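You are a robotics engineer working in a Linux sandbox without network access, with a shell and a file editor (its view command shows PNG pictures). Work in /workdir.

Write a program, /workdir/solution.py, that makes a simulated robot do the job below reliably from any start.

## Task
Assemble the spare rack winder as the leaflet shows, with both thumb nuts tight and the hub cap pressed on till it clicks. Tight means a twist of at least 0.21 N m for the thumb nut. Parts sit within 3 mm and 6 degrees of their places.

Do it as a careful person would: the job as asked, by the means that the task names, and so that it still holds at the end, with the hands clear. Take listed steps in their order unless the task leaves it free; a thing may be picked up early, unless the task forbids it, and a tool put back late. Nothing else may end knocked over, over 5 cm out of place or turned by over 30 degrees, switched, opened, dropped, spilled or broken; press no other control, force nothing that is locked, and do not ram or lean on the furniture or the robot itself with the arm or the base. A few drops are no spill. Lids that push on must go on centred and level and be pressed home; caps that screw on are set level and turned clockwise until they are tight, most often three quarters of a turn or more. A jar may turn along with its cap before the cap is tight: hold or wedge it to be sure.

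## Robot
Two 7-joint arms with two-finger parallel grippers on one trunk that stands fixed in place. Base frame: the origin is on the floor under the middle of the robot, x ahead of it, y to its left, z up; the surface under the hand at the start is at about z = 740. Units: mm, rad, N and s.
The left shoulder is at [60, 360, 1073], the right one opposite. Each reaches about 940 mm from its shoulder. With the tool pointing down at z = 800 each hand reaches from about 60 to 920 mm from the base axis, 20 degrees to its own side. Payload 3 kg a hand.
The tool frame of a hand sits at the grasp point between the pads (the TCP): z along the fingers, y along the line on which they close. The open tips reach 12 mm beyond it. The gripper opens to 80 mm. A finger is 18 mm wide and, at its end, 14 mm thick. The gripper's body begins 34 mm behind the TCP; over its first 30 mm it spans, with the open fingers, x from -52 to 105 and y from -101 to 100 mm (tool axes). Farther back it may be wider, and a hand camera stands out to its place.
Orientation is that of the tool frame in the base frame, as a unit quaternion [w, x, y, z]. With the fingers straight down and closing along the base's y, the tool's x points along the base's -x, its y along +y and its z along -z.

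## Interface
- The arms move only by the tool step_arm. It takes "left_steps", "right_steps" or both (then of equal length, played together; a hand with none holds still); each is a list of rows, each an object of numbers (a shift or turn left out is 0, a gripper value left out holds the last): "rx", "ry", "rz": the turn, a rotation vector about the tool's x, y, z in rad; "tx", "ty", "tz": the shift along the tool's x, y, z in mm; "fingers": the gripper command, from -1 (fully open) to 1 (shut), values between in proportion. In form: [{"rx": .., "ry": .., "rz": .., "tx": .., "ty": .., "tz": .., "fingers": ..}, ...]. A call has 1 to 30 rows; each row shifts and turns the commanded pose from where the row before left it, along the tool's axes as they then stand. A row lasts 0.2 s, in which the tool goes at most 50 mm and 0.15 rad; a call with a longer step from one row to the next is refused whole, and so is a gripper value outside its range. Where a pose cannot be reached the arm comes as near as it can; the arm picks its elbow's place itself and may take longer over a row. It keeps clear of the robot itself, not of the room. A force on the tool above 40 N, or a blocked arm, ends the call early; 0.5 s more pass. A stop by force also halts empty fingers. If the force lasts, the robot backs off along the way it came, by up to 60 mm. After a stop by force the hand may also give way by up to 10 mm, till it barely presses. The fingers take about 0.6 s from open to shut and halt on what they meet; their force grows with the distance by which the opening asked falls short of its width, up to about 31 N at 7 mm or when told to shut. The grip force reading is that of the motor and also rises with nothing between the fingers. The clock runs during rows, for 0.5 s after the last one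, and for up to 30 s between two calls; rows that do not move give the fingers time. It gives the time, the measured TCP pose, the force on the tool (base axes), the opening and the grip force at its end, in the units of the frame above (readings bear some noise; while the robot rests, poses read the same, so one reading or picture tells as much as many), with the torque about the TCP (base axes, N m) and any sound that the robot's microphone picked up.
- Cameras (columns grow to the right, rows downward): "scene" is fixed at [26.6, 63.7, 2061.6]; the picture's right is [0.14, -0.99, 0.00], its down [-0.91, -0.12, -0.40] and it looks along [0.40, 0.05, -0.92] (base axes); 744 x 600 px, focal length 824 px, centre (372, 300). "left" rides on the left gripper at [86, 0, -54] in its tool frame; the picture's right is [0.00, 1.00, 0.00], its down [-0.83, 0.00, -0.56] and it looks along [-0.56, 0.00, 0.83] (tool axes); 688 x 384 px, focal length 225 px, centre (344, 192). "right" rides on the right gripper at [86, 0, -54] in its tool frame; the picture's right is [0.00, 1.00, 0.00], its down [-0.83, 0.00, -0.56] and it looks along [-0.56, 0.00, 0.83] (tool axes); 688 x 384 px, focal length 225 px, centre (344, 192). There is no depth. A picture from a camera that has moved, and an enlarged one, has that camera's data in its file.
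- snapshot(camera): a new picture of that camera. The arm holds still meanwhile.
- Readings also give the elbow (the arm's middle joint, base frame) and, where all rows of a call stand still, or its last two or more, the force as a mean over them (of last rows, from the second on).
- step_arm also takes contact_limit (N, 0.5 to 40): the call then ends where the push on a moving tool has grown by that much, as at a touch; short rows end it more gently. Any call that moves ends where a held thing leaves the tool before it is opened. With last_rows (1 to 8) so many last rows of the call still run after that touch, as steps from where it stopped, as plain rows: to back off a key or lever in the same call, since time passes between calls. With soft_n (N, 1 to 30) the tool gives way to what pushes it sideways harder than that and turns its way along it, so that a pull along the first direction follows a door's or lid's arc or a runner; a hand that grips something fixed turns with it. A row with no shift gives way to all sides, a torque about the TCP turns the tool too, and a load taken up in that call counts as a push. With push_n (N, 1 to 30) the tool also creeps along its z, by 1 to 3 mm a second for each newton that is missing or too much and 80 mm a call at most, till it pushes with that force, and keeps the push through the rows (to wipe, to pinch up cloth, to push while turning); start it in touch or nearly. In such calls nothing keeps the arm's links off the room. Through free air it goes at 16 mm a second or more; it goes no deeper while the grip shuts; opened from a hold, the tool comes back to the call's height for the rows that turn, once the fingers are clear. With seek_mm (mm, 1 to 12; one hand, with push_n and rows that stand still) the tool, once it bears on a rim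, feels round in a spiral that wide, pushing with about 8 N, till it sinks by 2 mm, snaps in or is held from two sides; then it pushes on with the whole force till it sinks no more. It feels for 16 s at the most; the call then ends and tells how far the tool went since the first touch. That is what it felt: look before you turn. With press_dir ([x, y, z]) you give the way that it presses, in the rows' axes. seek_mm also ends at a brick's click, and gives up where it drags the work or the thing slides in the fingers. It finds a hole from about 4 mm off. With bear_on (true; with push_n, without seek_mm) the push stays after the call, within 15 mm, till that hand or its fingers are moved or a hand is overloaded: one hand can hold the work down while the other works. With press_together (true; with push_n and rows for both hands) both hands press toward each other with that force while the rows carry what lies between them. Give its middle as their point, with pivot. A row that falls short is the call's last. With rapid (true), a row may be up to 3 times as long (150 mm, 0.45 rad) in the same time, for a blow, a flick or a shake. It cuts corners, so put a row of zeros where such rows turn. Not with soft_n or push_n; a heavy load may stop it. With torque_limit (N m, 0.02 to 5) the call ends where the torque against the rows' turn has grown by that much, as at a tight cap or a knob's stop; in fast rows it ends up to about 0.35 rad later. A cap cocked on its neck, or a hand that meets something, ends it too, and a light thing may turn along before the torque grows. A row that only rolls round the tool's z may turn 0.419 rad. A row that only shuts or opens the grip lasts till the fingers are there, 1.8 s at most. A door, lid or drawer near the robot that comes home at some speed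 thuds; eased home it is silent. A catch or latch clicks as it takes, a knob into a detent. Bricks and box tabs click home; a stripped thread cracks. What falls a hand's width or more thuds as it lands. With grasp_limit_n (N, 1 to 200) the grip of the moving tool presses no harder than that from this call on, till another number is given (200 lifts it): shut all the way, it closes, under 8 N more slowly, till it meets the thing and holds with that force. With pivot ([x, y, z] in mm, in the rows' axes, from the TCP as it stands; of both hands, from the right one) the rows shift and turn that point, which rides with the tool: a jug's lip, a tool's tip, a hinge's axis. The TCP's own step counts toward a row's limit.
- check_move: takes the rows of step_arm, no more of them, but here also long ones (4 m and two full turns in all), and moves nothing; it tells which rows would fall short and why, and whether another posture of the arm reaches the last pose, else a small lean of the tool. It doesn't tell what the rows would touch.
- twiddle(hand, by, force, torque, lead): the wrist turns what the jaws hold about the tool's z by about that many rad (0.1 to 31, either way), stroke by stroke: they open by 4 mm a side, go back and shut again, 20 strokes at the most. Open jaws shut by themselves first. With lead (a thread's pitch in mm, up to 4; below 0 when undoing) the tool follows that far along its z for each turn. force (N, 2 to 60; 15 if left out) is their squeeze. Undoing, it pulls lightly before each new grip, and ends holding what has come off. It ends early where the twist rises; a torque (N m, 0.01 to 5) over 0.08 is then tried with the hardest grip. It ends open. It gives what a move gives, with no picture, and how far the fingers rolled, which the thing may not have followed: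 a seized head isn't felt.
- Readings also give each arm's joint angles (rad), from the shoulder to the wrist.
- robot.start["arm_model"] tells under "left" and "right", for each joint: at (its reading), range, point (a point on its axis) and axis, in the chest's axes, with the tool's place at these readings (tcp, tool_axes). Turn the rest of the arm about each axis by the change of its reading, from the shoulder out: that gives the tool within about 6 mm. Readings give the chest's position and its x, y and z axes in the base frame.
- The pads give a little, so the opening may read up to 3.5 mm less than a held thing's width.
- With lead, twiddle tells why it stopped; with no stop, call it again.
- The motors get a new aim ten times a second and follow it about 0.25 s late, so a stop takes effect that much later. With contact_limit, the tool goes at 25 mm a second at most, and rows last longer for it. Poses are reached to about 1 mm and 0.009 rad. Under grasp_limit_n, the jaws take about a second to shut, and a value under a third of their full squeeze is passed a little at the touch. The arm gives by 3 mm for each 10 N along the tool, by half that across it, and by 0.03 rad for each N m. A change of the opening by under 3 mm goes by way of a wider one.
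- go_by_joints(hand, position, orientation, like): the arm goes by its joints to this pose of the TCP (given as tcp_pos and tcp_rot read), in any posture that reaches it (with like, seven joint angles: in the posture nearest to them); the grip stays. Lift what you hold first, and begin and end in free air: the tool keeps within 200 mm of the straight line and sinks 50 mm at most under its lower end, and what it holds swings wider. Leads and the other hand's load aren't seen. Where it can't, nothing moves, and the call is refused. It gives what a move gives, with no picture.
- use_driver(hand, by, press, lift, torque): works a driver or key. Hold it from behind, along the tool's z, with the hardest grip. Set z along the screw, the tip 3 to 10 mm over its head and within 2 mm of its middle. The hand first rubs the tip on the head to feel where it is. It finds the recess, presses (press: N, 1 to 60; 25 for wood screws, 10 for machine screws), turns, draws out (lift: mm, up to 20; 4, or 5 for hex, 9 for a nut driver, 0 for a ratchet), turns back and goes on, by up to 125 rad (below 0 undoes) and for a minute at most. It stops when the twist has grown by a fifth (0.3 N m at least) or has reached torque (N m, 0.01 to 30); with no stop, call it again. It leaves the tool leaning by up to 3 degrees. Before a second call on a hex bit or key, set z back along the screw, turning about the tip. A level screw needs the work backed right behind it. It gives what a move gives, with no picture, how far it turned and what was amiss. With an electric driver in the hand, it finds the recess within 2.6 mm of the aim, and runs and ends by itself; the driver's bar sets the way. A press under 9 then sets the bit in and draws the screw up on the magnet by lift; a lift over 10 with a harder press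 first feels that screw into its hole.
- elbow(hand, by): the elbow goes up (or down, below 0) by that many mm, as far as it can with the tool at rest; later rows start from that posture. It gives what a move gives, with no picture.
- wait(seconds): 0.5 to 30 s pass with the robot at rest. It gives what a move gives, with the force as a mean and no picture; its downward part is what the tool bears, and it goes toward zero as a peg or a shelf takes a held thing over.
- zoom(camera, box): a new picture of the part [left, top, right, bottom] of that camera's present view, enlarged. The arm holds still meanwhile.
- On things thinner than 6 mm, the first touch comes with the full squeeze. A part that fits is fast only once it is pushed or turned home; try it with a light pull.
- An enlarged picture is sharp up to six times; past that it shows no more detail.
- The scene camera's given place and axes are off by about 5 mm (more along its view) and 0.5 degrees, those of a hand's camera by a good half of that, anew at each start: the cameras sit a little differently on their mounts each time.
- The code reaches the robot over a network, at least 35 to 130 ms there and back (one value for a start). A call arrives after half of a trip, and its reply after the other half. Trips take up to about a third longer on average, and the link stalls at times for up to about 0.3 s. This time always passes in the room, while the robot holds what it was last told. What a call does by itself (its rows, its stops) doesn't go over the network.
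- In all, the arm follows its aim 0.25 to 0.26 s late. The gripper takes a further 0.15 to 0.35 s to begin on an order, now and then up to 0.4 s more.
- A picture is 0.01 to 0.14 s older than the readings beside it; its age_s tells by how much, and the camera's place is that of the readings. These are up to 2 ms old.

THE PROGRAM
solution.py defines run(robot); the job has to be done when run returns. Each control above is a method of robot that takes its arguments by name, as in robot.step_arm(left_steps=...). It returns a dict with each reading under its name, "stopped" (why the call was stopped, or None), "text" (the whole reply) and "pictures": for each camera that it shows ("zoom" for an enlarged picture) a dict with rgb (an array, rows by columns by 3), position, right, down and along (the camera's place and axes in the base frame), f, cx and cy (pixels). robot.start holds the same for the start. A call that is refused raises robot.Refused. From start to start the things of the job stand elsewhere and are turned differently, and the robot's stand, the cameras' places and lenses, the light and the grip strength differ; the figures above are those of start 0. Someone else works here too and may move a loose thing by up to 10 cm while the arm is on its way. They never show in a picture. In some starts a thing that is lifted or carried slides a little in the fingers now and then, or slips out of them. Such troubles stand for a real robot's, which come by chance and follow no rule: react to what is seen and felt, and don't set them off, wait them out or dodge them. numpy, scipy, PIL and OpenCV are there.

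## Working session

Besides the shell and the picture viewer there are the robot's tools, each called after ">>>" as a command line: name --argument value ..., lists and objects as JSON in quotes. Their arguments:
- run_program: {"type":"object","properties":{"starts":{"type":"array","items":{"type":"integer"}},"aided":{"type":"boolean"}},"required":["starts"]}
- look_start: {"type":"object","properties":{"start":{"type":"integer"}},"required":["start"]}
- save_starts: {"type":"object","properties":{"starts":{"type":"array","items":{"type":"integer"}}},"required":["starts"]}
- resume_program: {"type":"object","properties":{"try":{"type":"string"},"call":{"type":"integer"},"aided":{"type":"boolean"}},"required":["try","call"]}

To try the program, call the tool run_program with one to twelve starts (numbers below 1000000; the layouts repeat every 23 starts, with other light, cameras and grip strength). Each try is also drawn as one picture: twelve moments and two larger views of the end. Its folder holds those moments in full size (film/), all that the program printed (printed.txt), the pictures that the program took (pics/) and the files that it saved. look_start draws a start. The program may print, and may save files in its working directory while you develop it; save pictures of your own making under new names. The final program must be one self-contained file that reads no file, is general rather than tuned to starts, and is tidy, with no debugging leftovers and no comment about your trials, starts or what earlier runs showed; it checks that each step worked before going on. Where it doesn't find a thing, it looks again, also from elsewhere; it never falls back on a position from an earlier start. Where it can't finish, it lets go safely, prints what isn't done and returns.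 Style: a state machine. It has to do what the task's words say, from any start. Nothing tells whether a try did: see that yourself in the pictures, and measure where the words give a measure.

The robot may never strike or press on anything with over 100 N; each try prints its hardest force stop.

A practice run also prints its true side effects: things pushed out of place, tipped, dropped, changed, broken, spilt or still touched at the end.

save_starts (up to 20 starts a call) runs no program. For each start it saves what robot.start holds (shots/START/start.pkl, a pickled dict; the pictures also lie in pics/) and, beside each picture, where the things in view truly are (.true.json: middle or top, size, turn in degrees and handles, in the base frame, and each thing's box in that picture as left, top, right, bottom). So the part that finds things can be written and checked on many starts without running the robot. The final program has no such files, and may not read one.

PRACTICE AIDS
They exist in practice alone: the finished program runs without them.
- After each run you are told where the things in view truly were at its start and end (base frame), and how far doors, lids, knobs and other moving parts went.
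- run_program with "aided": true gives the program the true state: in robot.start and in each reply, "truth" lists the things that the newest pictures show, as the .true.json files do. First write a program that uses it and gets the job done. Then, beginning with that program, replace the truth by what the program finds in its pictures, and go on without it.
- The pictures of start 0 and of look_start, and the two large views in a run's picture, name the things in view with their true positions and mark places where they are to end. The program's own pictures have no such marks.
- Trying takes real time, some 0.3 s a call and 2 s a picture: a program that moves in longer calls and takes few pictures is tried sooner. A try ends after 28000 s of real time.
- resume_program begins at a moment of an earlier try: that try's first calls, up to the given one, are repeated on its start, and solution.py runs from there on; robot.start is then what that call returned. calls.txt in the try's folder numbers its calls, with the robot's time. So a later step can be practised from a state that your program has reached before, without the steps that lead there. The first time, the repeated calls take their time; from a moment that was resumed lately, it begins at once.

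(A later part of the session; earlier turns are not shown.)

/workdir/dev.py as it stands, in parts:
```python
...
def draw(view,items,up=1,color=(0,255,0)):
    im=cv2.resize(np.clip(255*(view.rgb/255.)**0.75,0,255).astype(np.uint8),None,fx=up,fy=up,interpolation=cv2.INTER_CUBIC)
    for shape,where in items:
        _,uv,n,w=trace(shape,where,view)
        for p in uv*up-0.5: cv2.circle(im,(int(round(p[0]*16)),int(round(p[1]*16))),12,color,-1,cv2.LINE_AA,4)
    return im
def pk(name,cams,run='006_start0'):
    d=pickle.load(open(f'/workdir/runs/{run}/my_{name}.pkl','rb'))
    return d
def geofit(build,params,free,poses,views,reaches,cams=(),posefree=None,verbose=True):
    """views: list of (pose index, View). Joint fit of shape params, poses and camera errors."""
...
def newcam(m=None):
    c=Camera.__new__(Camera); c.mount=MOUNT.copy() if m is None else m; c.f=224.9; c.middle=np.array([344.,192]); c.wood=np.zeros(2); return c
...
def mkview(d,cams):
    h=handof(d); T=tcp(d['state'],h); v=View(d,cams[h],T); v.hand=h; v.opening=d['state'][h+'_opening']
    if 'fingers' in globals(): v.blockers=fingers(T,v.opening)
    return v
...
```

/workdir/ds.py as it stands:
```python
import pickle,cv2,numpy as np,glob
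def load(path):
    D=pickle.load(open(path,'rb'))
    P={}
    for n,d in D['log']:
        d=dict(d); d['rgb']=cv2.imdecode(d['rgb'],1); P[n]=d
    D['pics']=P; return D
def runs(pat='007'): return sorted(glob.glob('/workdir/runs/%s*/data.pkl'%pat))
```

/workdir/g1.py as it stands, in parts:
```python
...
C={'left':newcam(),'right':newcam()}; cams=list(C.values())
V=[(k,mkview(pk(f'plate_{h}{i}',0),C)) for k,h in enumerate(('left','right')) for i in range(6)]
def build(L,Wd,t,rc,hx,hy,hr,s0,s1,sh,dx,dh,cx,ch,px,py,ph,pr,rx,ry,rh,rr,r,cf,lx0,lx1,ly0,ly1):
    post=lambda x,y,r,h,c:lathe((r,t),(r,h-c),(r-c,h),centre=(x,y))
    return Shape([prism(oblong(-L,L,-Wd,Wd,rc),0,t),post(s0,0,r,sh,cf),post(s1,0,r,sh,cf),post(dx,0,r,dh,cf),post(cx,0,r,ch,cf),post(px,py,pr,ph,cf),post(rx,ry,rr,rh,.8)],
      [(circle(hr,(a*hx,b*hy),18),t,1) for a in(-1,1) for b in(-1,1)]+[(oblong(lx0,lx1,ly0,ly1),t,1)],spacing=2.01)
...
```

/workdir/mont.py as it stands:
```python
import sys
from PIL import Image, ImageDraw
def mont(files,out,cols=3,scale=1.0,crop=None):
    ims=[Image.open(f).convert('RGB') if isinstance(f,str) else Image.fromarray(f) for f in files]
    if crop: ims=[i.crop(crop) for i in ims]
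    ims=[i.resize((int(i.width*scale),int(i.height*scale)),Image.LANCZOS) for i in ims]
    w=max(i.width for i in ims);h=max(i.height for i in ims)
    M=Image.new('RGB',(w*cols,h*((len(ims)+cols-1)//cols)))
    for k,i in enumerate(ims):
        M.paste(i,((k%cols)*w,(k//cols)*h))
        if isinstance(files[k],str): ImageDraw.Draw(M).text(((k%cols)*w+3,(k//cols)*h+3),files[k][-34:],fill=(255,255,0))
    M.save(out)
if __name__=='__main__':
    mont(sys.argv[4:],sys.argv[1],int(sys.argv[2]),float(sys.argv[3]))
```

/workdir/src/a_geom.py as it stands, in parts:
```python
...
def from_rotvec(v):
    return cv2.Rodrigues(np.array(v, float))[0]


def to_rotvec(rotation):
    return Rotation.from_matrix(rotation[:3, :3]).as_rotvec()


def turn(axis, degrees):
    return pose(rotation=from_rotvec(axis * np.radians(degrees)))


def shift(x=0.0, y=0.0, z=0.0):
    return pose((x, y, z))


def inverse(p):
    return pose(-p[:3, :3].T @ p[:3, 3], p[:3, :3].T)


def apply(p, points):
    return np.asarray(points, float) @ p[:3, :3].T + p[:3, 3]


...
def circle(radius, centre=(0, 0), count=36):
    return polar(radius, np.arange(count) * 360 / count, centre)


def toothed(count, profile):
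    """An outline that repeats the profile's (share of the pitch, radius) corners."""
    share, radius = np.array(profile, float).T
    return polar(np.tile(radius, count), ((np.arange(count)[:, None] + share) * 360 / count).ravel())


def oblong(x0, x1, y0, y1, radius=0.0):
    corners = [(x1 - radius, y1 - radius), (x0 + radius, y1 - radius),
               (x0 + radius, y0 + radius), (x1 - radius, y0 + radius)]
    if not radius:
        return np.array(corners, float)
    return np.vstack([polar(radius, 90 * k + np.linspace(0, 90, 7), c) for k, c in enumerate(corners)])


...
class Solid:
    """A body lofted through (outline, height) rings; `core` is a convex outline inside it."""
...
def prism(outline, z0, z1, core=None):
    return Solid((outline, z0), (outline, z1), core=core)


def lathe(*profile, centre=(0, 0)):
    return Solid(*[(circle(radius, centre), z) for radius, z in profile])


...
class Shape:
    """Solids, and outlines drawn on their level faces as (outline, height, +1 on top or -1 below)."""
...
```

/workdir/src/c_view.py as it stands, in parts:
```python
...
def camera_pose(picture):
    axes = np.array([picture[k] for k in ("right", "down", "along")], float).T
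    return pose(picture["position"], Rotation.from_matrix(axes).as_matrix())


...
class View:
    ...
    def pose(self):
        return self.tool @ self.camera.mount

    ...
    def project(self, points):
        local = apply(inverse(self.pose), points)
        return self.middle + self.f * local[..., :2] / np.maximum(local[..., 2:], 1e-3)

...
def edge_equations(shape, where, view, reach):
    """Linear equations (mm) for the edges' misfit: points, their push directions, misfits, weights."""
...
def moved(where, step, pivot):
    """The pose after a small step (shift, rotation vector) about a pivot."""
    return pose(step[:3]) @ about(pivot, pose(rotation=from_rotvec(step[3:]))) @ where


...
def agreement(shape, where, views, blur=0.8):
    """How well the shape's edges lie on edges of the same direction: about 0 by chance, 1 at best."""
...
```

View /workdir/v/leaf.png

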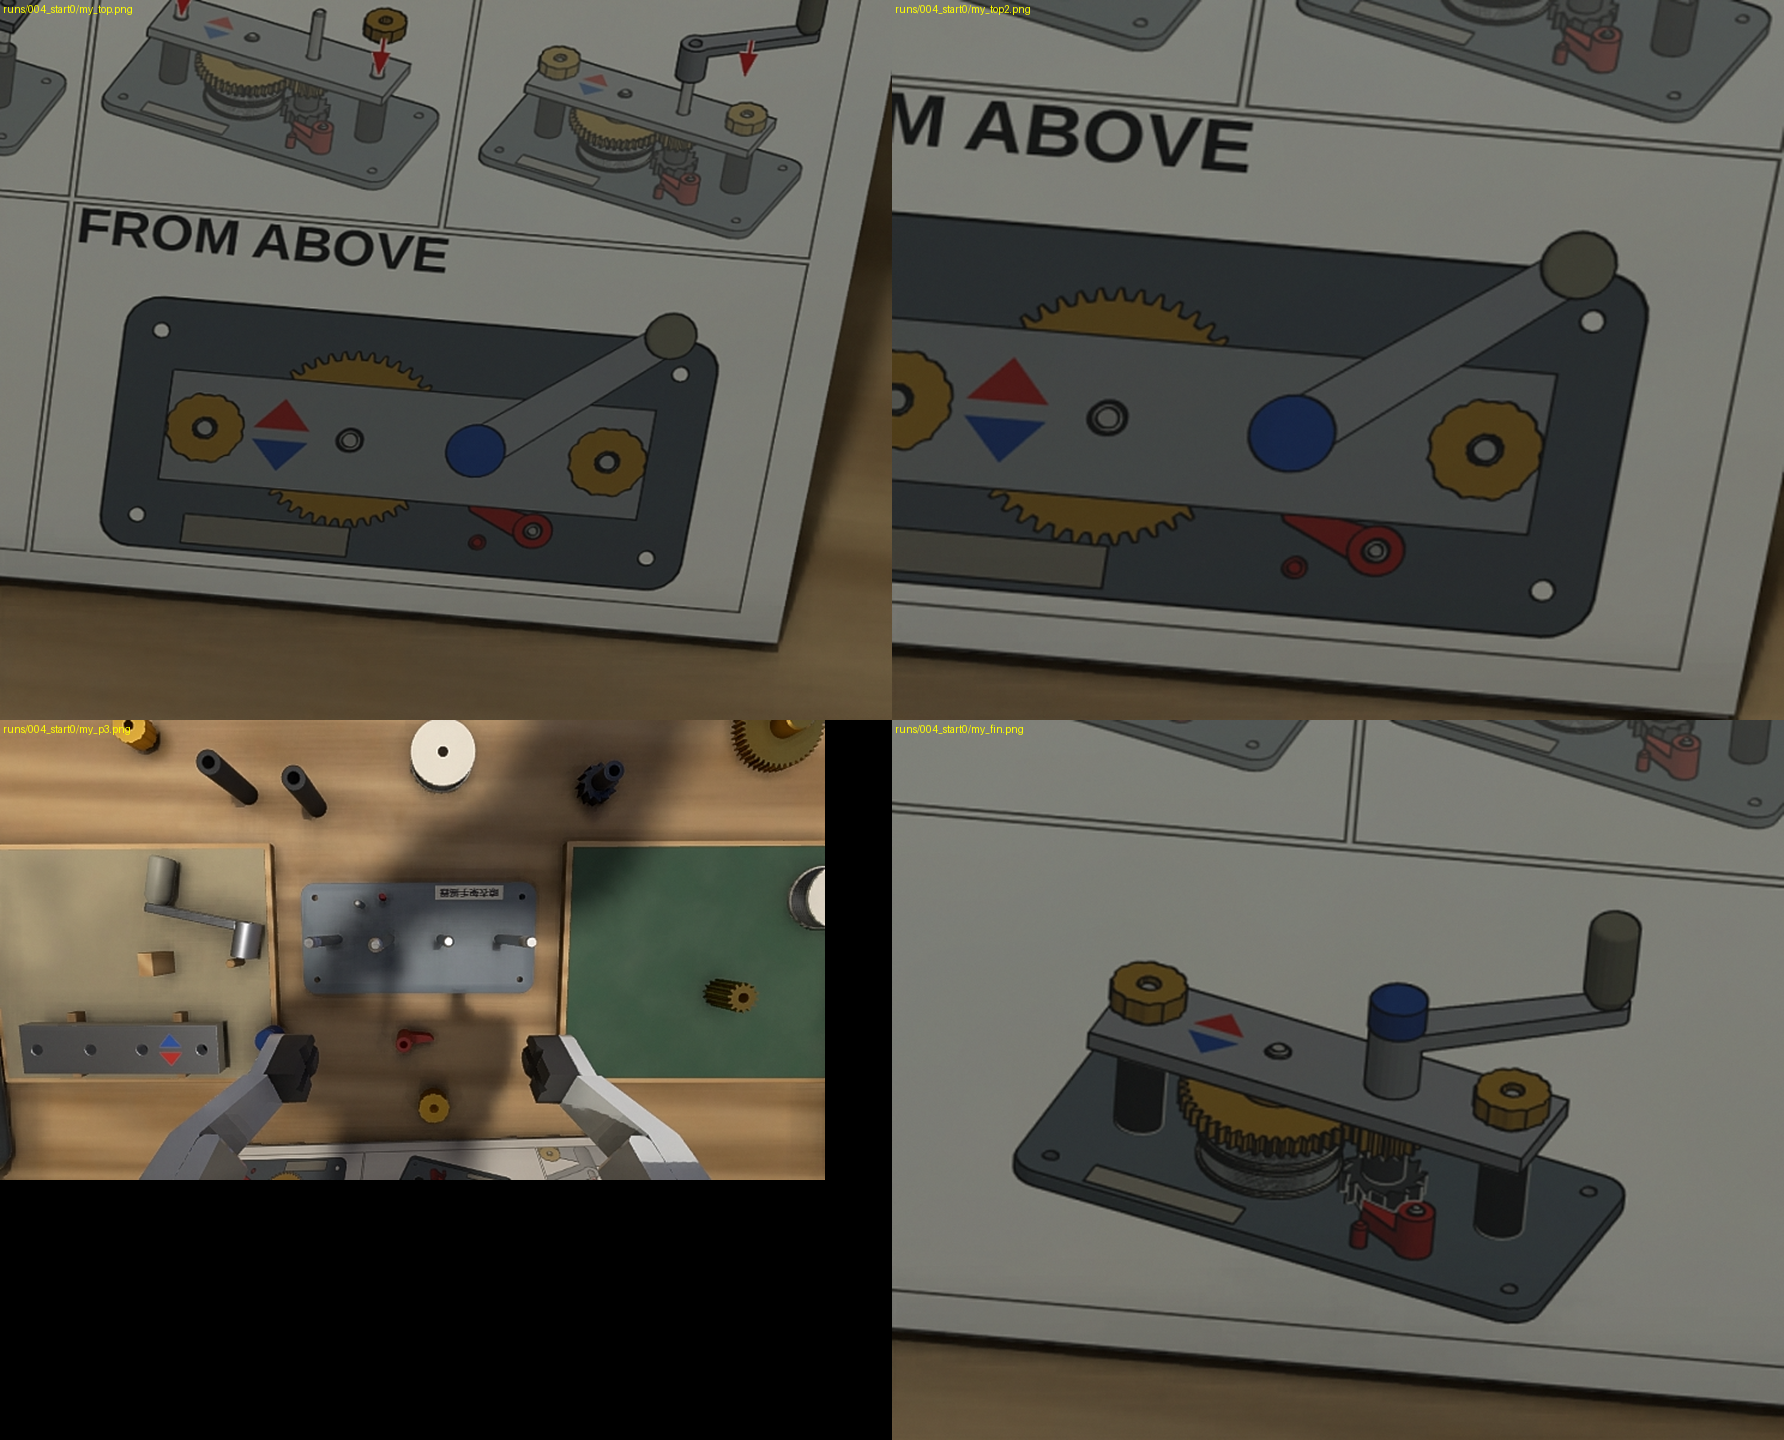

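```bash
cd /workdir && cat > t1.py <<'E'
from dev import *
im=np.array(Image.open('runs/004_start0/my_top.png').convert('RGB'))
g=im.mean(2)
src=[]
for u,v in [(161,330),(680,374),(646,558),(136,514)]:
    u/=1.2;v/=1.2; u=int(u);v=int(v)
    p=g[v-9:v+10,u-9:u+10]; m=p>(p.max()+np.median(p[0]))/2
    ys,xs=np.nonzero(m); src.append((u-9+xs.mean(),v-9+ys.mean()))
dst=np.array([(-92,37),(92,37),(92,-37),(-92,-37)],float)
S=8
D=np.column_stack([(dst[:,0]+110)*S,(62-dst[:,1])*S])
H=cv2.getPerspectiveTransform(np.float32(src),np.float32(D))
o=cv2.warpPerspective(im,H,(220*S,120*S),flags=cv2.INTER_CUBIC)
o=np.clip(255*(o/255.)**0.6,0,255).astype(np.uint8).copy()
for x in range(-100,101,10): o[::6,(x+110)*S]=(0,255,255)
for y in range(-50,61,10): o[(62-y)*S,::6]=(0,255,255)
Image.fromarray(o).save('v/toprect.png')
E
python3 t1.py
```

```text
(no output)
```

View /workdir/v/toprect.png

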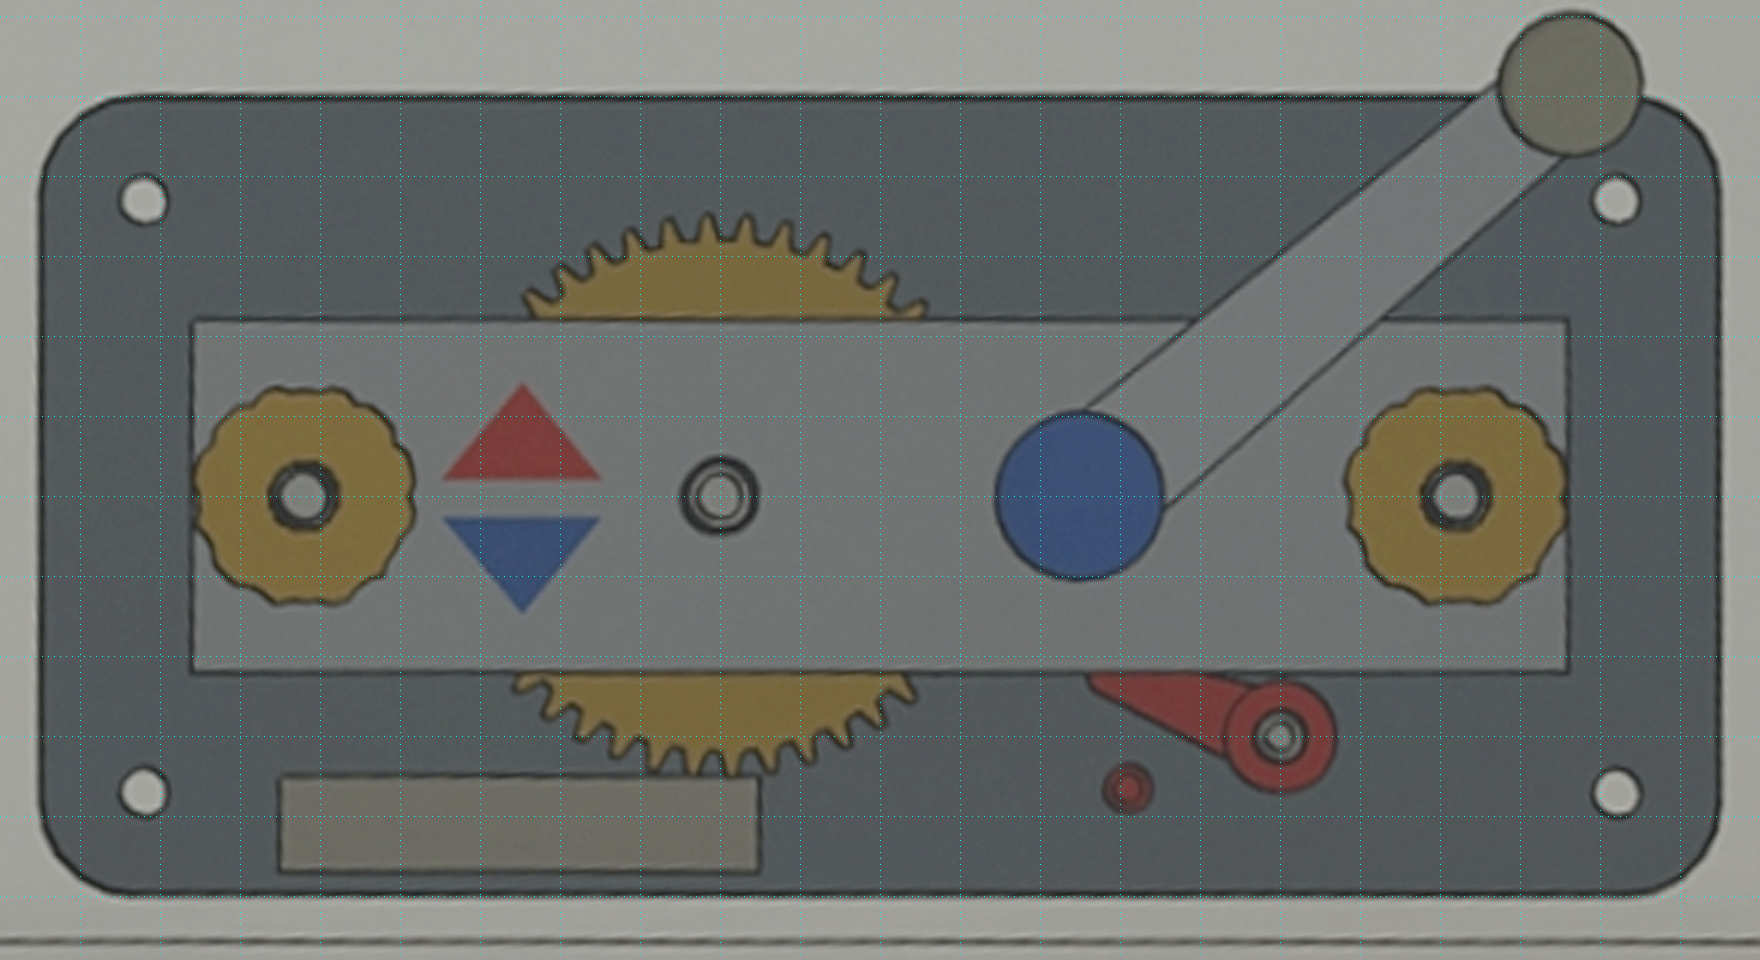

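```bash
cd /workdir && ls runs/005_start0 | head -40; python3 mont.py v/hand.png 3 0.85 runs/006_start0/my_hand_fing.png runs/006_start0/my_hand_side.png runs/006_start0/my_hand_side2.png runs/006_start0/my_hand_90.png runs/004_start0/my_g0.5.png runs/004_start0/my_g-0.5.png
```

```text
calls.txt
film
film.png
my_fing.pkl
my_fing.png
my_fing_l.pkl
my_fing_l.png
my_fing_s.pkl
my_fing_s.png
my_fingz.pkl
my_fingz.png
my_fingz2.pkl
my_fingz2.png
my_fingz_l.pkl
my_fingz_l.png
my_fl.pkl
my_fl.png
my_fr.pkl
my_fr.png
pics
printed.txt
solution.py
```

View /workdir/v/hand.png

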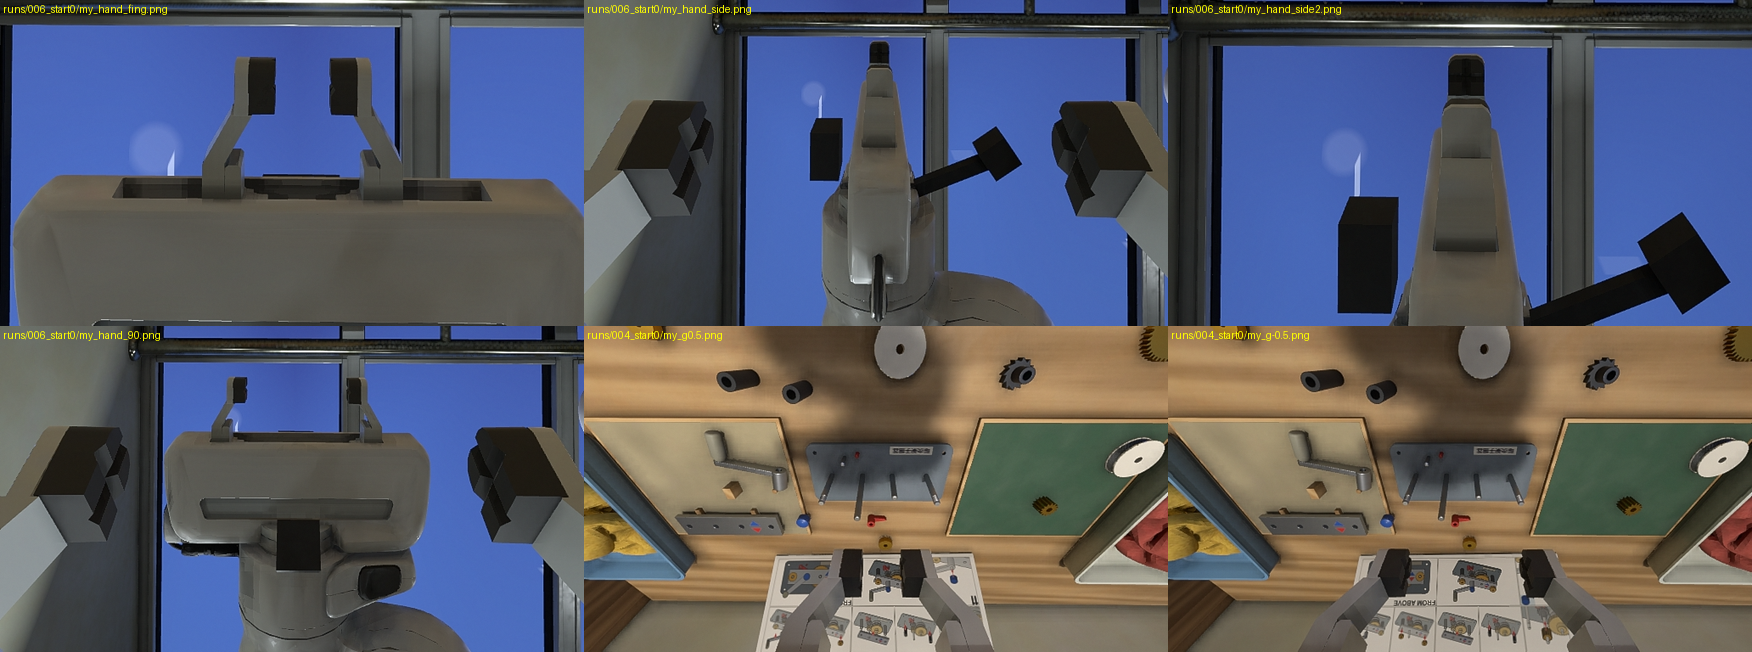

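```bash
cd /workdir && cat g3.py; python3 -c "
import pickle
print(pickle.load(open('cams0.pkl','rb')))
d=pickle.load(open('runs/006_start0/my_pawl5_0.pkl','rb')); print(d.keys(), d['extra'])
"
```

```text
exec(open('dev.py').read())
C={h:newcam(m) for h,m in pickle.load(open('cams0.pkl','rb')).items()}
L=[]
for n,c,z,yaw,half in (('ratchet_wheel3',(485,225),750,-115,18),('pawl5',(710,68),749,-88,24),('large_gear2',(438,378),749,172,36),('small_gear4',(667,339),769,50,14),('thumb_nut11',(440,-170),755,-66,16),('hub_cap12',(707,-63),761,68,14)):
    v=mkview(pk(n+'_0',0),C); L.append(ortho(v,pose((*c,z))@turn(EZ,yaw),(half,half),half/300))
mont(L,'v/a.png',3)
L=[]
v=mkview(pk('crank_handle9_0',0),C); L.append(ortho(v,pose((590,-113,759))@turn(EZ,-101),(60,45),.15))
v=mkview(pk('cover_plate8_0',0),C); L.append(ortho(v,pose((713,-190,765))@turn(EZ,-90),(90,30),.15))
mont(L,'v/b.png',1)
{'left': array([[-6.62391125e-03, -8.26983393e-01, -5.62187327e-01,
         8.88078991e+01],
       [ 9.99973380e-01, -3.75772358e-03, -6.25442759e-03,
        -2.09485307e+00],
       [ 3.05976317e-03, -5.62213791e-01,  8.26986270e-01,
        -5.35806157e+01],
       [ 0.00000000e+00,  0.00000000e+00,  0.00000000e+00,
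         1.00000000e+00]]), 'right': array([[ 5.86092150e-03, -8.27153242e-01, -5.61945872e-01,
         8.63810539e+01],
       [ 9.99978935e-01,  6.41542754e-03,  9.86316247e-04,
        -2.01134981e+00],
       [ 2.78928835e-03, -5.61939815e-01,  8.27173418e-01,
        -4.99703812e+01],
       [ 0.00000000e+00,  0.00000000e+00,  0.00000000e+00,
         1.00000000e+00]])}
dict_keys(['position', 'right', 'down', 'along', 'f', 'cx', 'cy', 'age_s', 'rgb', 'state', 'extra']) [{'name': 'wire drum', 'centre': [583.0, 420.0, 756.0], 'size': [54.0, 54.0, 14.0], 'yaw': -90.0, 'tilt': 0, 'foot_top_z': [749.0, 763.0]}, {'name': 'wire drum', 'centre': [462.0, 91.0, 747.0], 'size': [54.0, 54.0, 14.0], 'yaw': -70.0, 'tilt': 0, 'foot_top_z': [740.0, 754.0]}, {'name': 'large gear', 'centre': [438.0, 378.0, 749.0], 'size': [65.0, 65.0, 19.0], 'yaw': 172.0, 'tilt': 0, 'foot_top_z': [740.0, 759.0]}, {'name': 'ratchet wheel', 'centre': [485.0, 225.0, 753.0], 'size': [30.0, 30.0, 26.0], 'yaw': -115.0, 'tilt': 0, 'foot_top_z': [740.0, 766.0]}, {'name': 'small gear', 'centre': [667.0, 339.0, 759.0], 'size': [23.0, 23.0, 20.0], 'yaw': 50.0, 'tilt': 0, 'foot_top_z': [749.0, 769.0]}, {'name': 'pawl', 'centre': [710.0, 68.0, 750.0], 'size': [35.0, 14.0, 20.0], 'yaw': -88.0, 'tilt': 0, 'foot_top_z': [740.0, 760.0]}, {'name': 'spacer sleeve', 'centre': [500.0, -20.0, 764.0], 'size': [18.0, 18.0, 47.0], 'yaw': 40.0, 'tilt': 0, 'foot_top_z': [740.0, 787.0]}, {'name': 'spacer sleeve', 'centre': [489.0, -82.0, 764.0], 'size': [18.0, 18.0, 47.0], 'yaw': -28.0, 'tilt': 0, 'foot_top_z': [740.0, 787.0]}, {'name': 'cover plate', 'centre': [713.0, -190.0, 761.0], 'size': [172.0, 44.0, 8.0], 'yaw': -90.0, 'tilt': 0, 'foot_top_z': [757.0, 765.0]}, {'name': 'crank handle', 'centre': [590.0, -113.0, 758.0], 'size':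 [99.0, 20.0, 70.0], 'yaw': -101.0, 'tilt': 90, 'foot_top_z': [748.0, 769.0]}, {'name': 'thumb nut', 'centre': [773.0, 84.0, 747.0], 'size': [28.0, 28.0, 15.0], 'yaw': 169.0, 'tilt': 0, 'foot_top_z': [740.0, 755.0]}, {'name': 'thumb nut', 'centre': [440.0, -170.0, 747.0], 'size': [28.0, 28.0, 15.0], 'yaw': -66.0, 'tilt': 0, 'foot_top_z': [740.0, 755.0]}, {'name': 'hub cap', 'centre': [707.0, -63.0, 757.0], 'size': [21.0, 21.0, 16.0], 'yaw': 68.0, 'tilt': 0, 'foot_top_z': [749.0, 765.0]}, {'name': 'winder leaflet', 'centre': [910.0, 62.0, 873.0], 'size': [420.0, 193.0, 265.0], 'yaw': -88.0, 'tilt': 0, 'foot_top_z': [740.0, 1005.0]}, {'name': 'winder wall plate', 'centre': [618.0, 70.0, 792.0], 'size': [210.0, 100.0, 104.0], 'yaw': -90.0, 'tilt': 0, 'foot_top_z': [740.0, 844.0]}, {'name': 'green parts board', 'centre': [643.0, 330.0, 744.0], 'size': [260.0, 220.0, 9.0], 'yaw': -90.0, 'tilt': 0, 'foot_top_z': [740.0, 749.0]}]
```

```bash
cd /workdir && cat > g4.py <<'E'
exec(open('dev.py').read())
def box(x0,x1,y0,y1,z0,z1): return prism(oblong(x0,x1,y0,y1),z0,z1)
FINGER=Shape([box(-9.5,9.5,-0.5,15,-10,12.5),Solid((oblong(-11,11,15,27),-27),(oblong(-9.5,9.5,8,15),-10)),box(-11,11,11,27,-40,-21)],spacing=50)
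def fingers(T,w): return [(FINGER,T@turn(EZ,a)@shift(0,w/2,0)) for a in (0,180)]
C={h:newcam(m) for h,m in pickle.load(open('cams0.pkl','rb')).items()}
def bore(r,*zs): return [(circle(r,count=24),z,s) for z,s in zs]
def ratchet(tip=16,root=12.5,t=10,hub=8,h=26,b=4.4,lean=0.02):
    return Shape([prism(toothed(12,[(0,root),(lean,tip)]) if SENSE>0 else toothed(12,[(0,tip),(lean,root)]),0,t,core=circle(root)),rod(hub,t,h)],bore(b,(h,1),(0,-1)),spacing=0.8)
def gear(n,tip,root,t,hub,h,b,a,c):
    return Shape([prism(toothed(n,[(-c,root),(-a,tip),(a,tip),(c,root)]),0,t,core=circle(root))]+([rod(hub,t,h)] if hub else []),bore(b,(h if hub else t,1),(0,-1)),spacing=0.8)
def large(tip=35.2,root=32,t=9,hub=12,h=19,b=4.4,a=.1,c=.25): return gear(46,tip,root,t,hub,h,b,a,c)
def small(tip=12.9,root=9.8,t=20,b=4.4,a=.1,c=.25): return gear(14,tip,root,t,0,0,b,a,c)
def pawl(r=7,h=20,b=3.4,z0=1,z1=9,x1=28,y1=-1.6,x2=24.3,y2=2.7,w=5.5,w2=5.5):
    return Shape([rod(r,0,h),prism(np.array([(0,-w),(x1,y1),(x2,y2),(0,w2)]),z0,z1)],bore(b,(h,1),(0,-1)),spacing=0.8)
def drum(r=27,f=1.5,w=25.5,h=14,b=4.4):
    return Shape([rod(r,0,f),rod(w,f,h-f),rod(r,h-f,h)],bore(b,(h,1),(0,-1)))
def sleeve(r=9,h=47,b=4.8): return Shape([rod(r,0,h)],bore(b,(h,1),(0,-1)))
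def nut(r=13.8,r2=13,z0=5,h=15,boss=8,b=4.2,a=0.2):
    return Shape([rod(boss,0,z0),prism(toothed(10,[(-a,r),(a,r),(0.5,r2)]),z0,h,core=circle(r2))],bore(b,(h,1),(0,-1)),spacing=0.8)
def cap(r=10.5,h1=13,r2=8,h=16,b=4):
    return Shape([lathe((r,0),(r,h1),(r2,h))],bore(b,(0,-1)),spacing=0.8)
def cover(l=86,w=22,t=8,b=5,x0=-45,tw=10,y0=2.3,y1=14.3):
    return Shape([box(-l,l,-w,w,0,t)],[(circle(b,(x,0),24),z,s) for x in(-72,-20,25,72) for z,s in((t,1),(0,-1))]+[(np.array([(x0-tw,s*y0),(x0+tw,s*y0),(x0,s*y1)]),t,1) for s in(1,-1)])
def crank(r=10,h=31,z0=23,w0=8,w1=6.5,k=9,k0=6,z2=35,z3=66,k3=6.5,top=70,b=4.4,L=80,end=86):
    return Shape([rod(r,0,h),prism(np.array([(0,-w0),(end,-w1),(end,w1),(0,w0)]),z0,h),lathe((k0,h),(k,z2),(k,z3),(k3,top),centre=(L,0))],bore(b,(h,1),(0,-1)))
import inspect
def go(build,name,W,free,spin=0,r=(3,3,2,2,1.2,1.2,.7,.7,.5,.5,.4,.4),posefree=None):
    P={k:v.default for k,v in inspect.signature(build).parameters.items()}
    V=[mkview(pk(f'{name}_{i}',0),C) for i in range(3)]
    sh=build(**P); W=fit(sh,W,V,freedom=np.eye(6)[:,:3])
    if spin:
        sc=[(agreement(sh,W@turn(EZ,a),V),a) for a in np.linspace(0,spin,12,endpoint=False)]; W=W@turn(EZ,max(sc)[1])
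    W=fit(sh,W,V,(1,1,.6,.4)); print(name,'agree',agreement(sh,W,V))
    P,(W,)=geofit(build,P,free.split(),[W],[(0,v) for v in V],r[3:],posefree=posefree)
    sh=build(**P); print('  agree',agreement(sh,W,V))
    out=[]
    for v in V:
        im=draw(v,[(sh,W)],1); uv=v.project(apply(W,sh.corners)); lo=np.maximum(uv.min(0)-15,0).astype(int); hi=(uv.max(0)+15).astype(int)
        k=min(400/(hi[1]-lo[1]),580/(hi[0]-lo[0])); k=max(1,int(k)) 
        out.append(draw(v,[(sh,W)],k)[lo[1]*k:hi[1]*k,lo[0]*k:hi[0]*k])
    return out
if __name__=='__main__':
    L=[]
    for SENSE in (1,-1):
        L+=go(ratchet,'ratchet_wheel3',shift(485,225,740),'tip root t hub h b lean',30)
    L+=go(large,'large_gear2',shift(438,378,740),'tip root t hub h b a c',360/46)
    L+=go(small,'small_gear4',shift(667,339,749),'tip root t b a c',360/14)
    mont(L,'v/a.png',3)
E
export OMP_NUM_THREADS=1; time python3 g4.py
```

```text
ratchet_wheel3 agree 0.3469277784653609
{'tip': 16.03, 'root': 12.59, 't': 10.0, 'hub': 7.95, 'h': 25.9, 'b': 4.5, 'lean': -0.05} rms [0.13 0.11 0.1 ]
 pose [484.31 224.5  739.87] [-0.19  0.15  4.25]
  agree 0.3488574402562376
ratchet_wheel3 agree 0.48797718135656576
{'tip': 16.07, 'root': 12.75, 't': 10.0, 'hub': 7.96, 'h': 25.91, 'b': 4.49, 'lean': 0.06} rms [0.13 0.13 0.1 ]
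 pose [484.26 224.6  739.89] [-0.1   0.14  2.38]
  agree 0.507416434804914
large_gear2 agree 0.20103939709694216
{'tip': 35.17, 'root': 32.27, 't': 8.4, 'hub': 11.93, 'h': 18.64, 'b': 4.39, 'a': 0.17, 'c': 0.26} rms [0.15 0.15 0.15]
 pose [437.49 378.02 739.65] [ 0.92 -0.28  0.03]
  agree 0.2214261583515014
small_gear4 agree 0.5321751095177767
{'tip': 12.85, 'root': 9.95, 't': 19.7, 'b': 4.44, 'a': 0.11, 'c': 0.32} rms [0.12 0.09 0.09]
 pose [667.22 338.97 749.04] [-0.04 -0.28  6.74]
  agree 0.595752308294042
real	0m13.347s
user	0m12.745s
sys	0m0.378s
```

View /workdir/v/a.png

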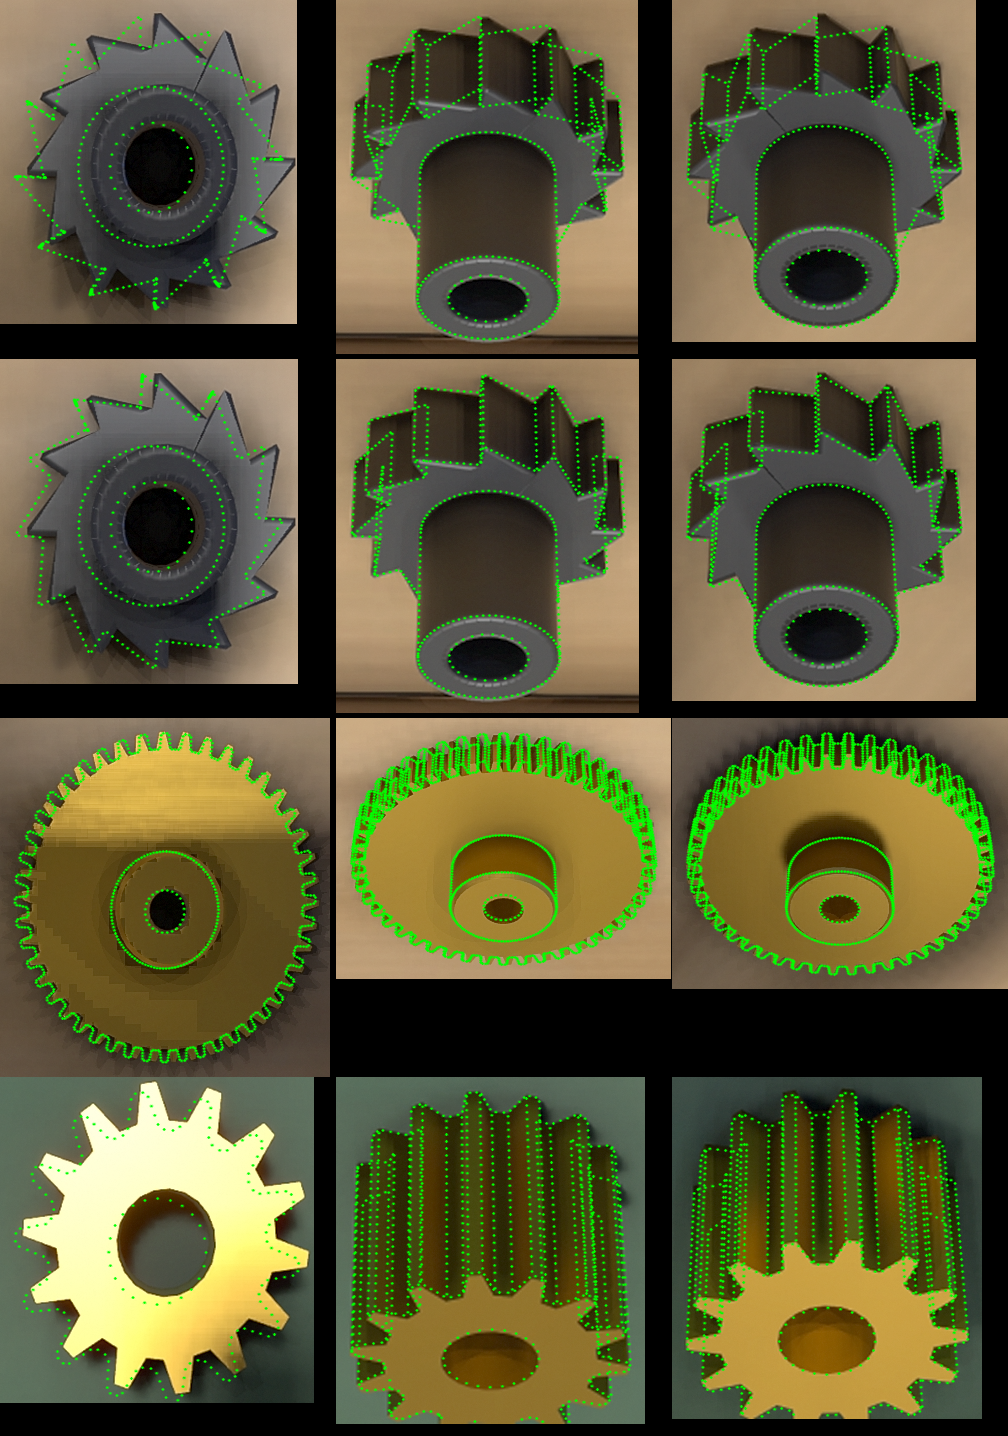

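```bash
cd /workdir && cat e3.py | head -70; cat > t2.py <<'E'
exec(open('g4.py').read().split("if __name__")[0])
SENSE=-1
for name,sh,W in (('ratchet_wheel3',ratchet(),shift(484.3,224.6,740)@turn(EZ,2.4)),('small_gear4',small(),shift(667.2,339,749)@turn(EZ,6.7)),('spacer_sleeve6',sleeve(),shift(500,-20,740)),('spacer_sleeve7',sleeve(),shift(489,-82,740)),('wire_drum1',drum(),shift(462,91,740)),('wire_drum0',drum(),shift(583,420,749)),('thumb_nut11',nut(),shift(440,-170,740)),('hub_cap12',cap(),shift(707,-63,749))):
    for i in range(3):
        d=pk(f'{name}_{i}',0); v=mkview(d,C)
        W1=fit(sh,W,[v],freedom=np.eye(6)[:,:2])
        g=inverse(v.tool)@camera_pose(d)
        print(name,v.hand,i,W1[:3,3],'tcp',v.tool[:3,3],np.degrees(to_rotvec(v.tool@turn(EY,180))),'given mount',g[:3,3],np.degrees(to_rotvec(inverse(MOUNT)@g)),d['age_s'])
E
python3 t2.py
```

```text
def run(robot):
    b=Bot(robot)
    T=robot.start['truth']
    park={'left':[450,450,1000],'right':[450,-450,1000]}
    def go(h,p,R):
        b.move(h,p,R,verbose=False,hold=2)
    def view(h,P,yaw,ang,z,rad,name,pitch=0):
        R=down(yaw,pitch); P=np.array(P,float)
        cz=z+(R@[86,0,-54])[2]
        C=P+Rz(np.radians(yaw))@[-(cz-P[2])*np.tan(np.radians(ang)),0,cz-P[2]]
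        go(h,C-R@[86,0,-54],R); b.zoom(h,P,rad,name)
    for h,o in (('left','right'),('right','left')):
        go(o,park[o],down())
        P=[618,70,780]
        for i,(yaw,ang,pitch) in enumerate([(0,34,0),(0,0,30),(-70,30,0),(70,30,0),(-30,15,20),(30,40,-10)]):
            view(h,P,yaw,ang,900,100,'plate_%s%d'%(h,i),pitch)
        for k,t in enumerate(T):
            n=t['name'].replace(' ','_')
            if 'board' in n or 'wall' in n: continue
            if (t['centre'][1]>0)!=(h=='left'): continue
            rad=max(t['size'])*0.62+4
            if 'cover' in n: rad=60
            if 'crank' in n: rad=48
            for j,(yaw,ang) in enumerate([(0,0),(0,55),(60 if h=='right' else -60,45)]):
                view(h,t['centre'],yaw,ang,865,rad,'%s%d_%d'%(n,k,j),10 if ang==0 else 0)
    # side views of the left hand
    go('right',[500,-200,1000],down())
    go('left',[550,150,1000],down())
    go('right',[550,-100,960],Rx(np.radians(55))@down(90)); b.zoom('right',[550,150,1080],130,'hand_side'); b.zoom('right',[550,150,1030],70,'hand_side2')
    for yaw in (-90,90):
        go('left',[550,150,1000],down(yaw)); b.zoom('right',[550,150,1080],130,'hand_%d'%yaw)
    b.grip('left',0.5); b.zoom('right',[550,150,1030],60,'hand_fing')
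ratchet_wheel3 left 0 [484.22 226.04 740.  ] tcp [563.  224.3 865.4] [ 0.34  9.76 -0.23] given mount [ 87.87   0.54 -54.29] [-0.   -0.08 -0.07] 0.039
ratchet_wheel3 left 1 [484.46 224.44 740.  ] tcp [332.4 225.1 864.9] [-0.23  0.11  0.34] given mount [ 87.61   0.31 -54.93] [-0.01  0.08 -0.05] 0.022
ratchet_wheel3 left 2 [484.08 224.96 740.  ] tcp [444.  292.4 866.9] [ -0.12  -0.12 -60.  ] given mount [ 87.41  -1.1  -54.54] [0.  0.2 0. ] 0.042
small_gear4 left 0 [666.43 339.8  749.  ] tcp [742.8 340.2 864.3] [ 0.11  9.87 -0.23] given mount [ 87.82   0.49 -54.35] [-0.09  0.   -0.05] 0.026
small_gear4 left 1 [667.12 338.96 749.  ] tcp [525.5 337.4 868.3] [ 0.11 -0.    0.23] given mount [ 88.     0.66 -54.8 ] [ 0.   -0.07 -0.04] 0.032
small_gear4 left 2 [666.89 339.42 749.  ] tcp [629.8 402.2 863.3] [  0.24  -0.12 -60.26] given mount [ 87.34  -1.   -54.58] [-0.02  0.05 -0.07] 0.026
spacer_sleeve6 right 0 [499.92 -20.87 740.  ] tcp [576.3 -19.9 865. ] [0.   9.87 0.11] given mount [ 85.66   0.46 -54.22] [ 0.01 -0.02 -0.07] 0.024
spacer_sleeve6 right 1 [501.05 -19.68 740.  ] tcp [365.7 -18.8 867.2] [ 0.23  0.34 -0.11] given mount [ 85.43   0.45 -53.89] [-0.03  0.06 -0.08] 0.037
spacer_sleeve6 right 2 [499.94 -19.45 740.  ] tcp [464.3 -80.5 863.6] [ 0.12 -0.   59.84] given mount [ 85.47  -0.21 -54.49] [ 0.13 -0.06 -0.13] 0.031
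spacer_sleeve7 right 0 [488.63 -82.29 740.  ] tcp [564.5 -81.3 865.7] [-0.34  9.76  0.  ] given mount [ 85.9    0.23 -54.03] [-0.1   0.11 -0.11] 0.037
spacer_sleeve7 right 1 [489.89 -80.85 740.  ] tcp [353.  -82.9 865.5] [0.11 0.11 0.11] given mount [ 85.61   0.38 -53.83] [-0.04  0.04 -0.06] 0.031
spacer_sleeve7 right 2 [488.79 -80.79 740.  ] tcp [ 455.1 -141.8  864.6] [ 0.   -0.12 60.  ] given mount [ 85.61  -0.81 -54.35] [ 0.06  0.04 -0.07] 0.034
wire_drum1 left 0 [461.35  91.59 740.  ] tcp [537.2  91.9 863.9] [-0.23 10.21 -0.11] given mount [ 87.92   0.79 -54.28] [-0.02 -0.08 -0.1 ] 0.022
wire_drum1 left 1 [461.3   90.24 740.  ] tcp [304.7  91.7 865.6] [ 0.23 -0.11  0.23] given mount [ 87.59   0.87 -54.77] [ 0.01 -0.02 -0.04] 0.025
wire_drum1 left 2 [461.32  91.56 740.  ] tcp [416.8 166.1 864.3] [ -0.12  -0.   -60.26] given mount [ 87.12  -1.08 -54.69] [-0.02  0.04  0.  ] 0.049
wire_drum0 left 0 [582.56 420.87 749.  ] tcp [656.1 422.7 868.5] [ 0.   10.1   0.23] given mount [ 87.61   0.23 -54.48] [ 0.01 -0.02  0.  ] 0.025
wire_drum0 left 1 [582.8  419.82 749.  ] tcp [437.  417.8 863.2] [0.34 0.11 0.11] given mount [ 87.31   0.71 -55.02] [ 0.02 -0.   -0.08] 0.042
wire_drum0 left 2 [582.67 420.54 749.  ] tcp [545.  486.2 865.8] [ -0.    -0.24 -60.1 ] given mount [ 87.64  -1.18 -54.81] [-0.01  0.09 -0.05] 0.029
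thumb_nut11 right 0 [ 439.75 -169.95  740.  ] tcp [ 515.4 -169.8  865.7] [-0.34 10.44 -0.11] given mount [ 85.77   0.47 -54.36] [-0.05  0.02 -0.11] 0.031
thumb_nut11 right 1 [ 441.17 -168.49  740.  ] tcp [ 282.  -171.4  864.2] [ 0.23 -0.34 -0.  ] given mount [ 85.78   0.12 -54.22] [ 0.02  0.02 -0.04] 0.034
thumb_nut11 right 2 [ 439.84 -168.86  740.  ] tcp [ 395.6 -242.5  864.4] [ 0.24  0.12 60.1 ] given mount [ 85.71  -0.14 -54.02] [ 0.07 -0.04 -0.11] 0.024
hub_cap12 right 0 [706.59 -63.25 749.  ] tcp [775.5 -66.8 866.9] [-0.23  9.76  1.03] given mount [ 85.75   0.41 -54.35] [-0.1   0.04  0.02] 0.051
hub_cap12 right 1 [707.29 -62.05 749.  ] tcp [561.5 -64.  865.6] [-0.   -0.   -0.11] given mount [ 85.5    0.23 -54.1 ] [-0.02  0.09 -0.1 ] 0.044
hub_cap12 right 2 [706.96 -61.92 749.  ] tcp [ 669.5 -127.4  864.3] [ 0.    0.12 60.16] given mount [ 85.95  -0.2  -53.95] [ 0.03 -0.05 -0.17] 0.034
```

```bash
cd /workdir && cat > t3.py <<'E'
exec(open('g4.py').read().split("if __name__")[0])
SENSE=-1
def bundle(items,cams,reaches,verbose=True):
    # items: [shape, pose, views, freedom]
    for reach in reaches:
        n=6*len(items)+6*len(cams); H=np.eye(n)*0.05; g=np.zeros(n); res=[]
        for i,(sh,W,V) in enumerate(items):
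            for v in V:
                pts,push,mis,w=edge_equations(sh,W,v,reach)
                J=np.zeros((len(pts),n)); o=6*i; J[:,o:o+6]=np.hstack([push,np.cross(pts-W[:3,3],push)/30])
                o=6*len(items)+6*cams.index(v.camera); R=v.pose[:3,:3]
                J[:,o:o+6]=-np.hstack([push@R,np.cross(pts-v.eye,push)@R/200])
                H+=J.T@(J*w[:,None]); g+=J.T@(w*mis); res.append(np.sqrt((w*mis**2).sum()/w.sum()))
        x=np.linalg.solve(H,g)
        for i,it in enumerate(items): it[1]=moved(it[1],x[6*i:6*i+6]/[1,1,1,30,30,30],it[1][:3,3])
        for i,c in enumerate(cams):
            o=6*len(items)+6*i; c.mount=c.mount@pose(x[o:o+3],from_rotvec(x[o+3:o+6]/200))
    for c in cams: print(' cam',c.mount[:3,3],np.degrees(to_rotvec(c.mount@inverse(MOUNT))))
    print(np.array(res))
for h in ('left','right'):
    items=[[PLATE,shift(618,70,740)@turn(EZ,-90),[mkview(pk(f'plate_{h}{i}',0),C) for i in range(6)]]]
    for name,sh,W in (('ratchet_wheel3',ratchet(),shift(484.3,224.6,740)@turn(EZ,2.4)),('small_gear4',small(),shift(667.2,339,749)@turn(EZ,6.7)),('spacer_sleeve6',sleeve(),shift(500,-20,740)),('spacer_sleeve7',sleeve(),shift(489,-82,740)),('wire_drum1',drum(),shift(462,91,740)),('wire_drum0',drum(),shift(583,420,749)),('hub_cap12',cap(),shift(707,-63,749))):
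        V=[mkview(pk(f'{name}_{i}',0),C) for i in range(3)]
        if V[0].hand==h: items.append([sh,W,V])
    c=C[h];print(' cam',c.mount[:3,3],np.degrees(to_rotvec(c.mount@inverse(MOUNT))))
    bundle(items,[C[h]],(3,3,3,2,2,2,1.5,1.5,1,1,1,.7,.7,.5,.5))
    for sh,W,V in items:
        print(W[:3,3],np.degrees(to_rotvec(W)))
        for v in V:
            W1=fit(sh,W,[v],(1,1,.7,.5,.5),freedom=np.eye(6)[:,:2]); print('    ',(W1-W)[:2,3],end='')
        print()
pickle.dump({h:C[h].mount for h in C},open('cams0b.pkl','wb'))
E
time python3 t3.py
```

```text
 cam [ 88.81  -2.09 -53.58] [0.18 0.08 0.38]
 cam [ 88.41  -2.77 -53.03] [0.16 0.07 0.06]
[0.15 0.16 0.2  0.2  0.15 0.22 0.18 0.11 0.11 0.14 0.12 0.12 0.1  0.12 0.15 0.08 0.13 0.14]
[617.71  70.27 739.79] [ -0.05   0.21 -90.02]
     [-0.07 -0.  ]     [0.05 0.13]     [-0.14  0.12]     [-0.13 -0.14]     [0.04 0.05]     [ 0.27 -0.02]
[484.32 225.18 739.94] [-0.1  -0.11  2.7 ]
     [0.23 0.36]     [-0.07 -0.06]     [-0.   -0.06]
[667.14 339.6  748.87] [ 0.22 -0.51  6.7 ]
     [-0.23 -0.18]     [-0.01  0.02]     [ 0.06 -0.03]
[461.85  91.16 739.39] [ 0.16 -0.51 -2.  ]
     [-0.09  0.02]     [ 0.03 -0.18]     [0.06 0.22]
[582.76 420.51 748.97] [ 0.53  0.95 -1.87]
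     [-0.11  0.01]     [-0.06 -0.06]     [ 0.17 -0.03]
 cam [ 86.38  -2.01 -49.97] [ 0.16  0.1  -0.34]
 cam [ 86.    -1.64 -49.68] [ 0.11  0.15 -0.04]
[0.13 0.15 0.2  0.17 0.17 0.15 0.12 0.1  0.1  0.14 0.09 0.09 0.09 0.12 0.13]
[617.81  70.18 740.01] [ -0.06   0.16 -89.89]
     [-0.03  0.06]     [-0.02 -0.13]     [0.06 0.4 ]     [0.03 0.21]     [-0.03 -0.21]     [-0.01 -0.01]
[499.79 -20.26 740.47] [0.16 0.2  2.33]
     [ 0.15 -0.12]     [-0.03 -0.02]     [-0.    0.11]
[488.78 -81.49 740.49] [ 0.19 -0.06  1.87]
     [ 0.1  -0.23]     [0.03 0.04]     [-0.03  0.02]
[706.72 -62.83 749.57] [ 0.27  0.34 -1.18]
     [-0.03 -0.06]     [0.02 0.06]     [0.06 0.09]
real	0m12.450s
user	0m20.719s
sys	0m0.207s
```

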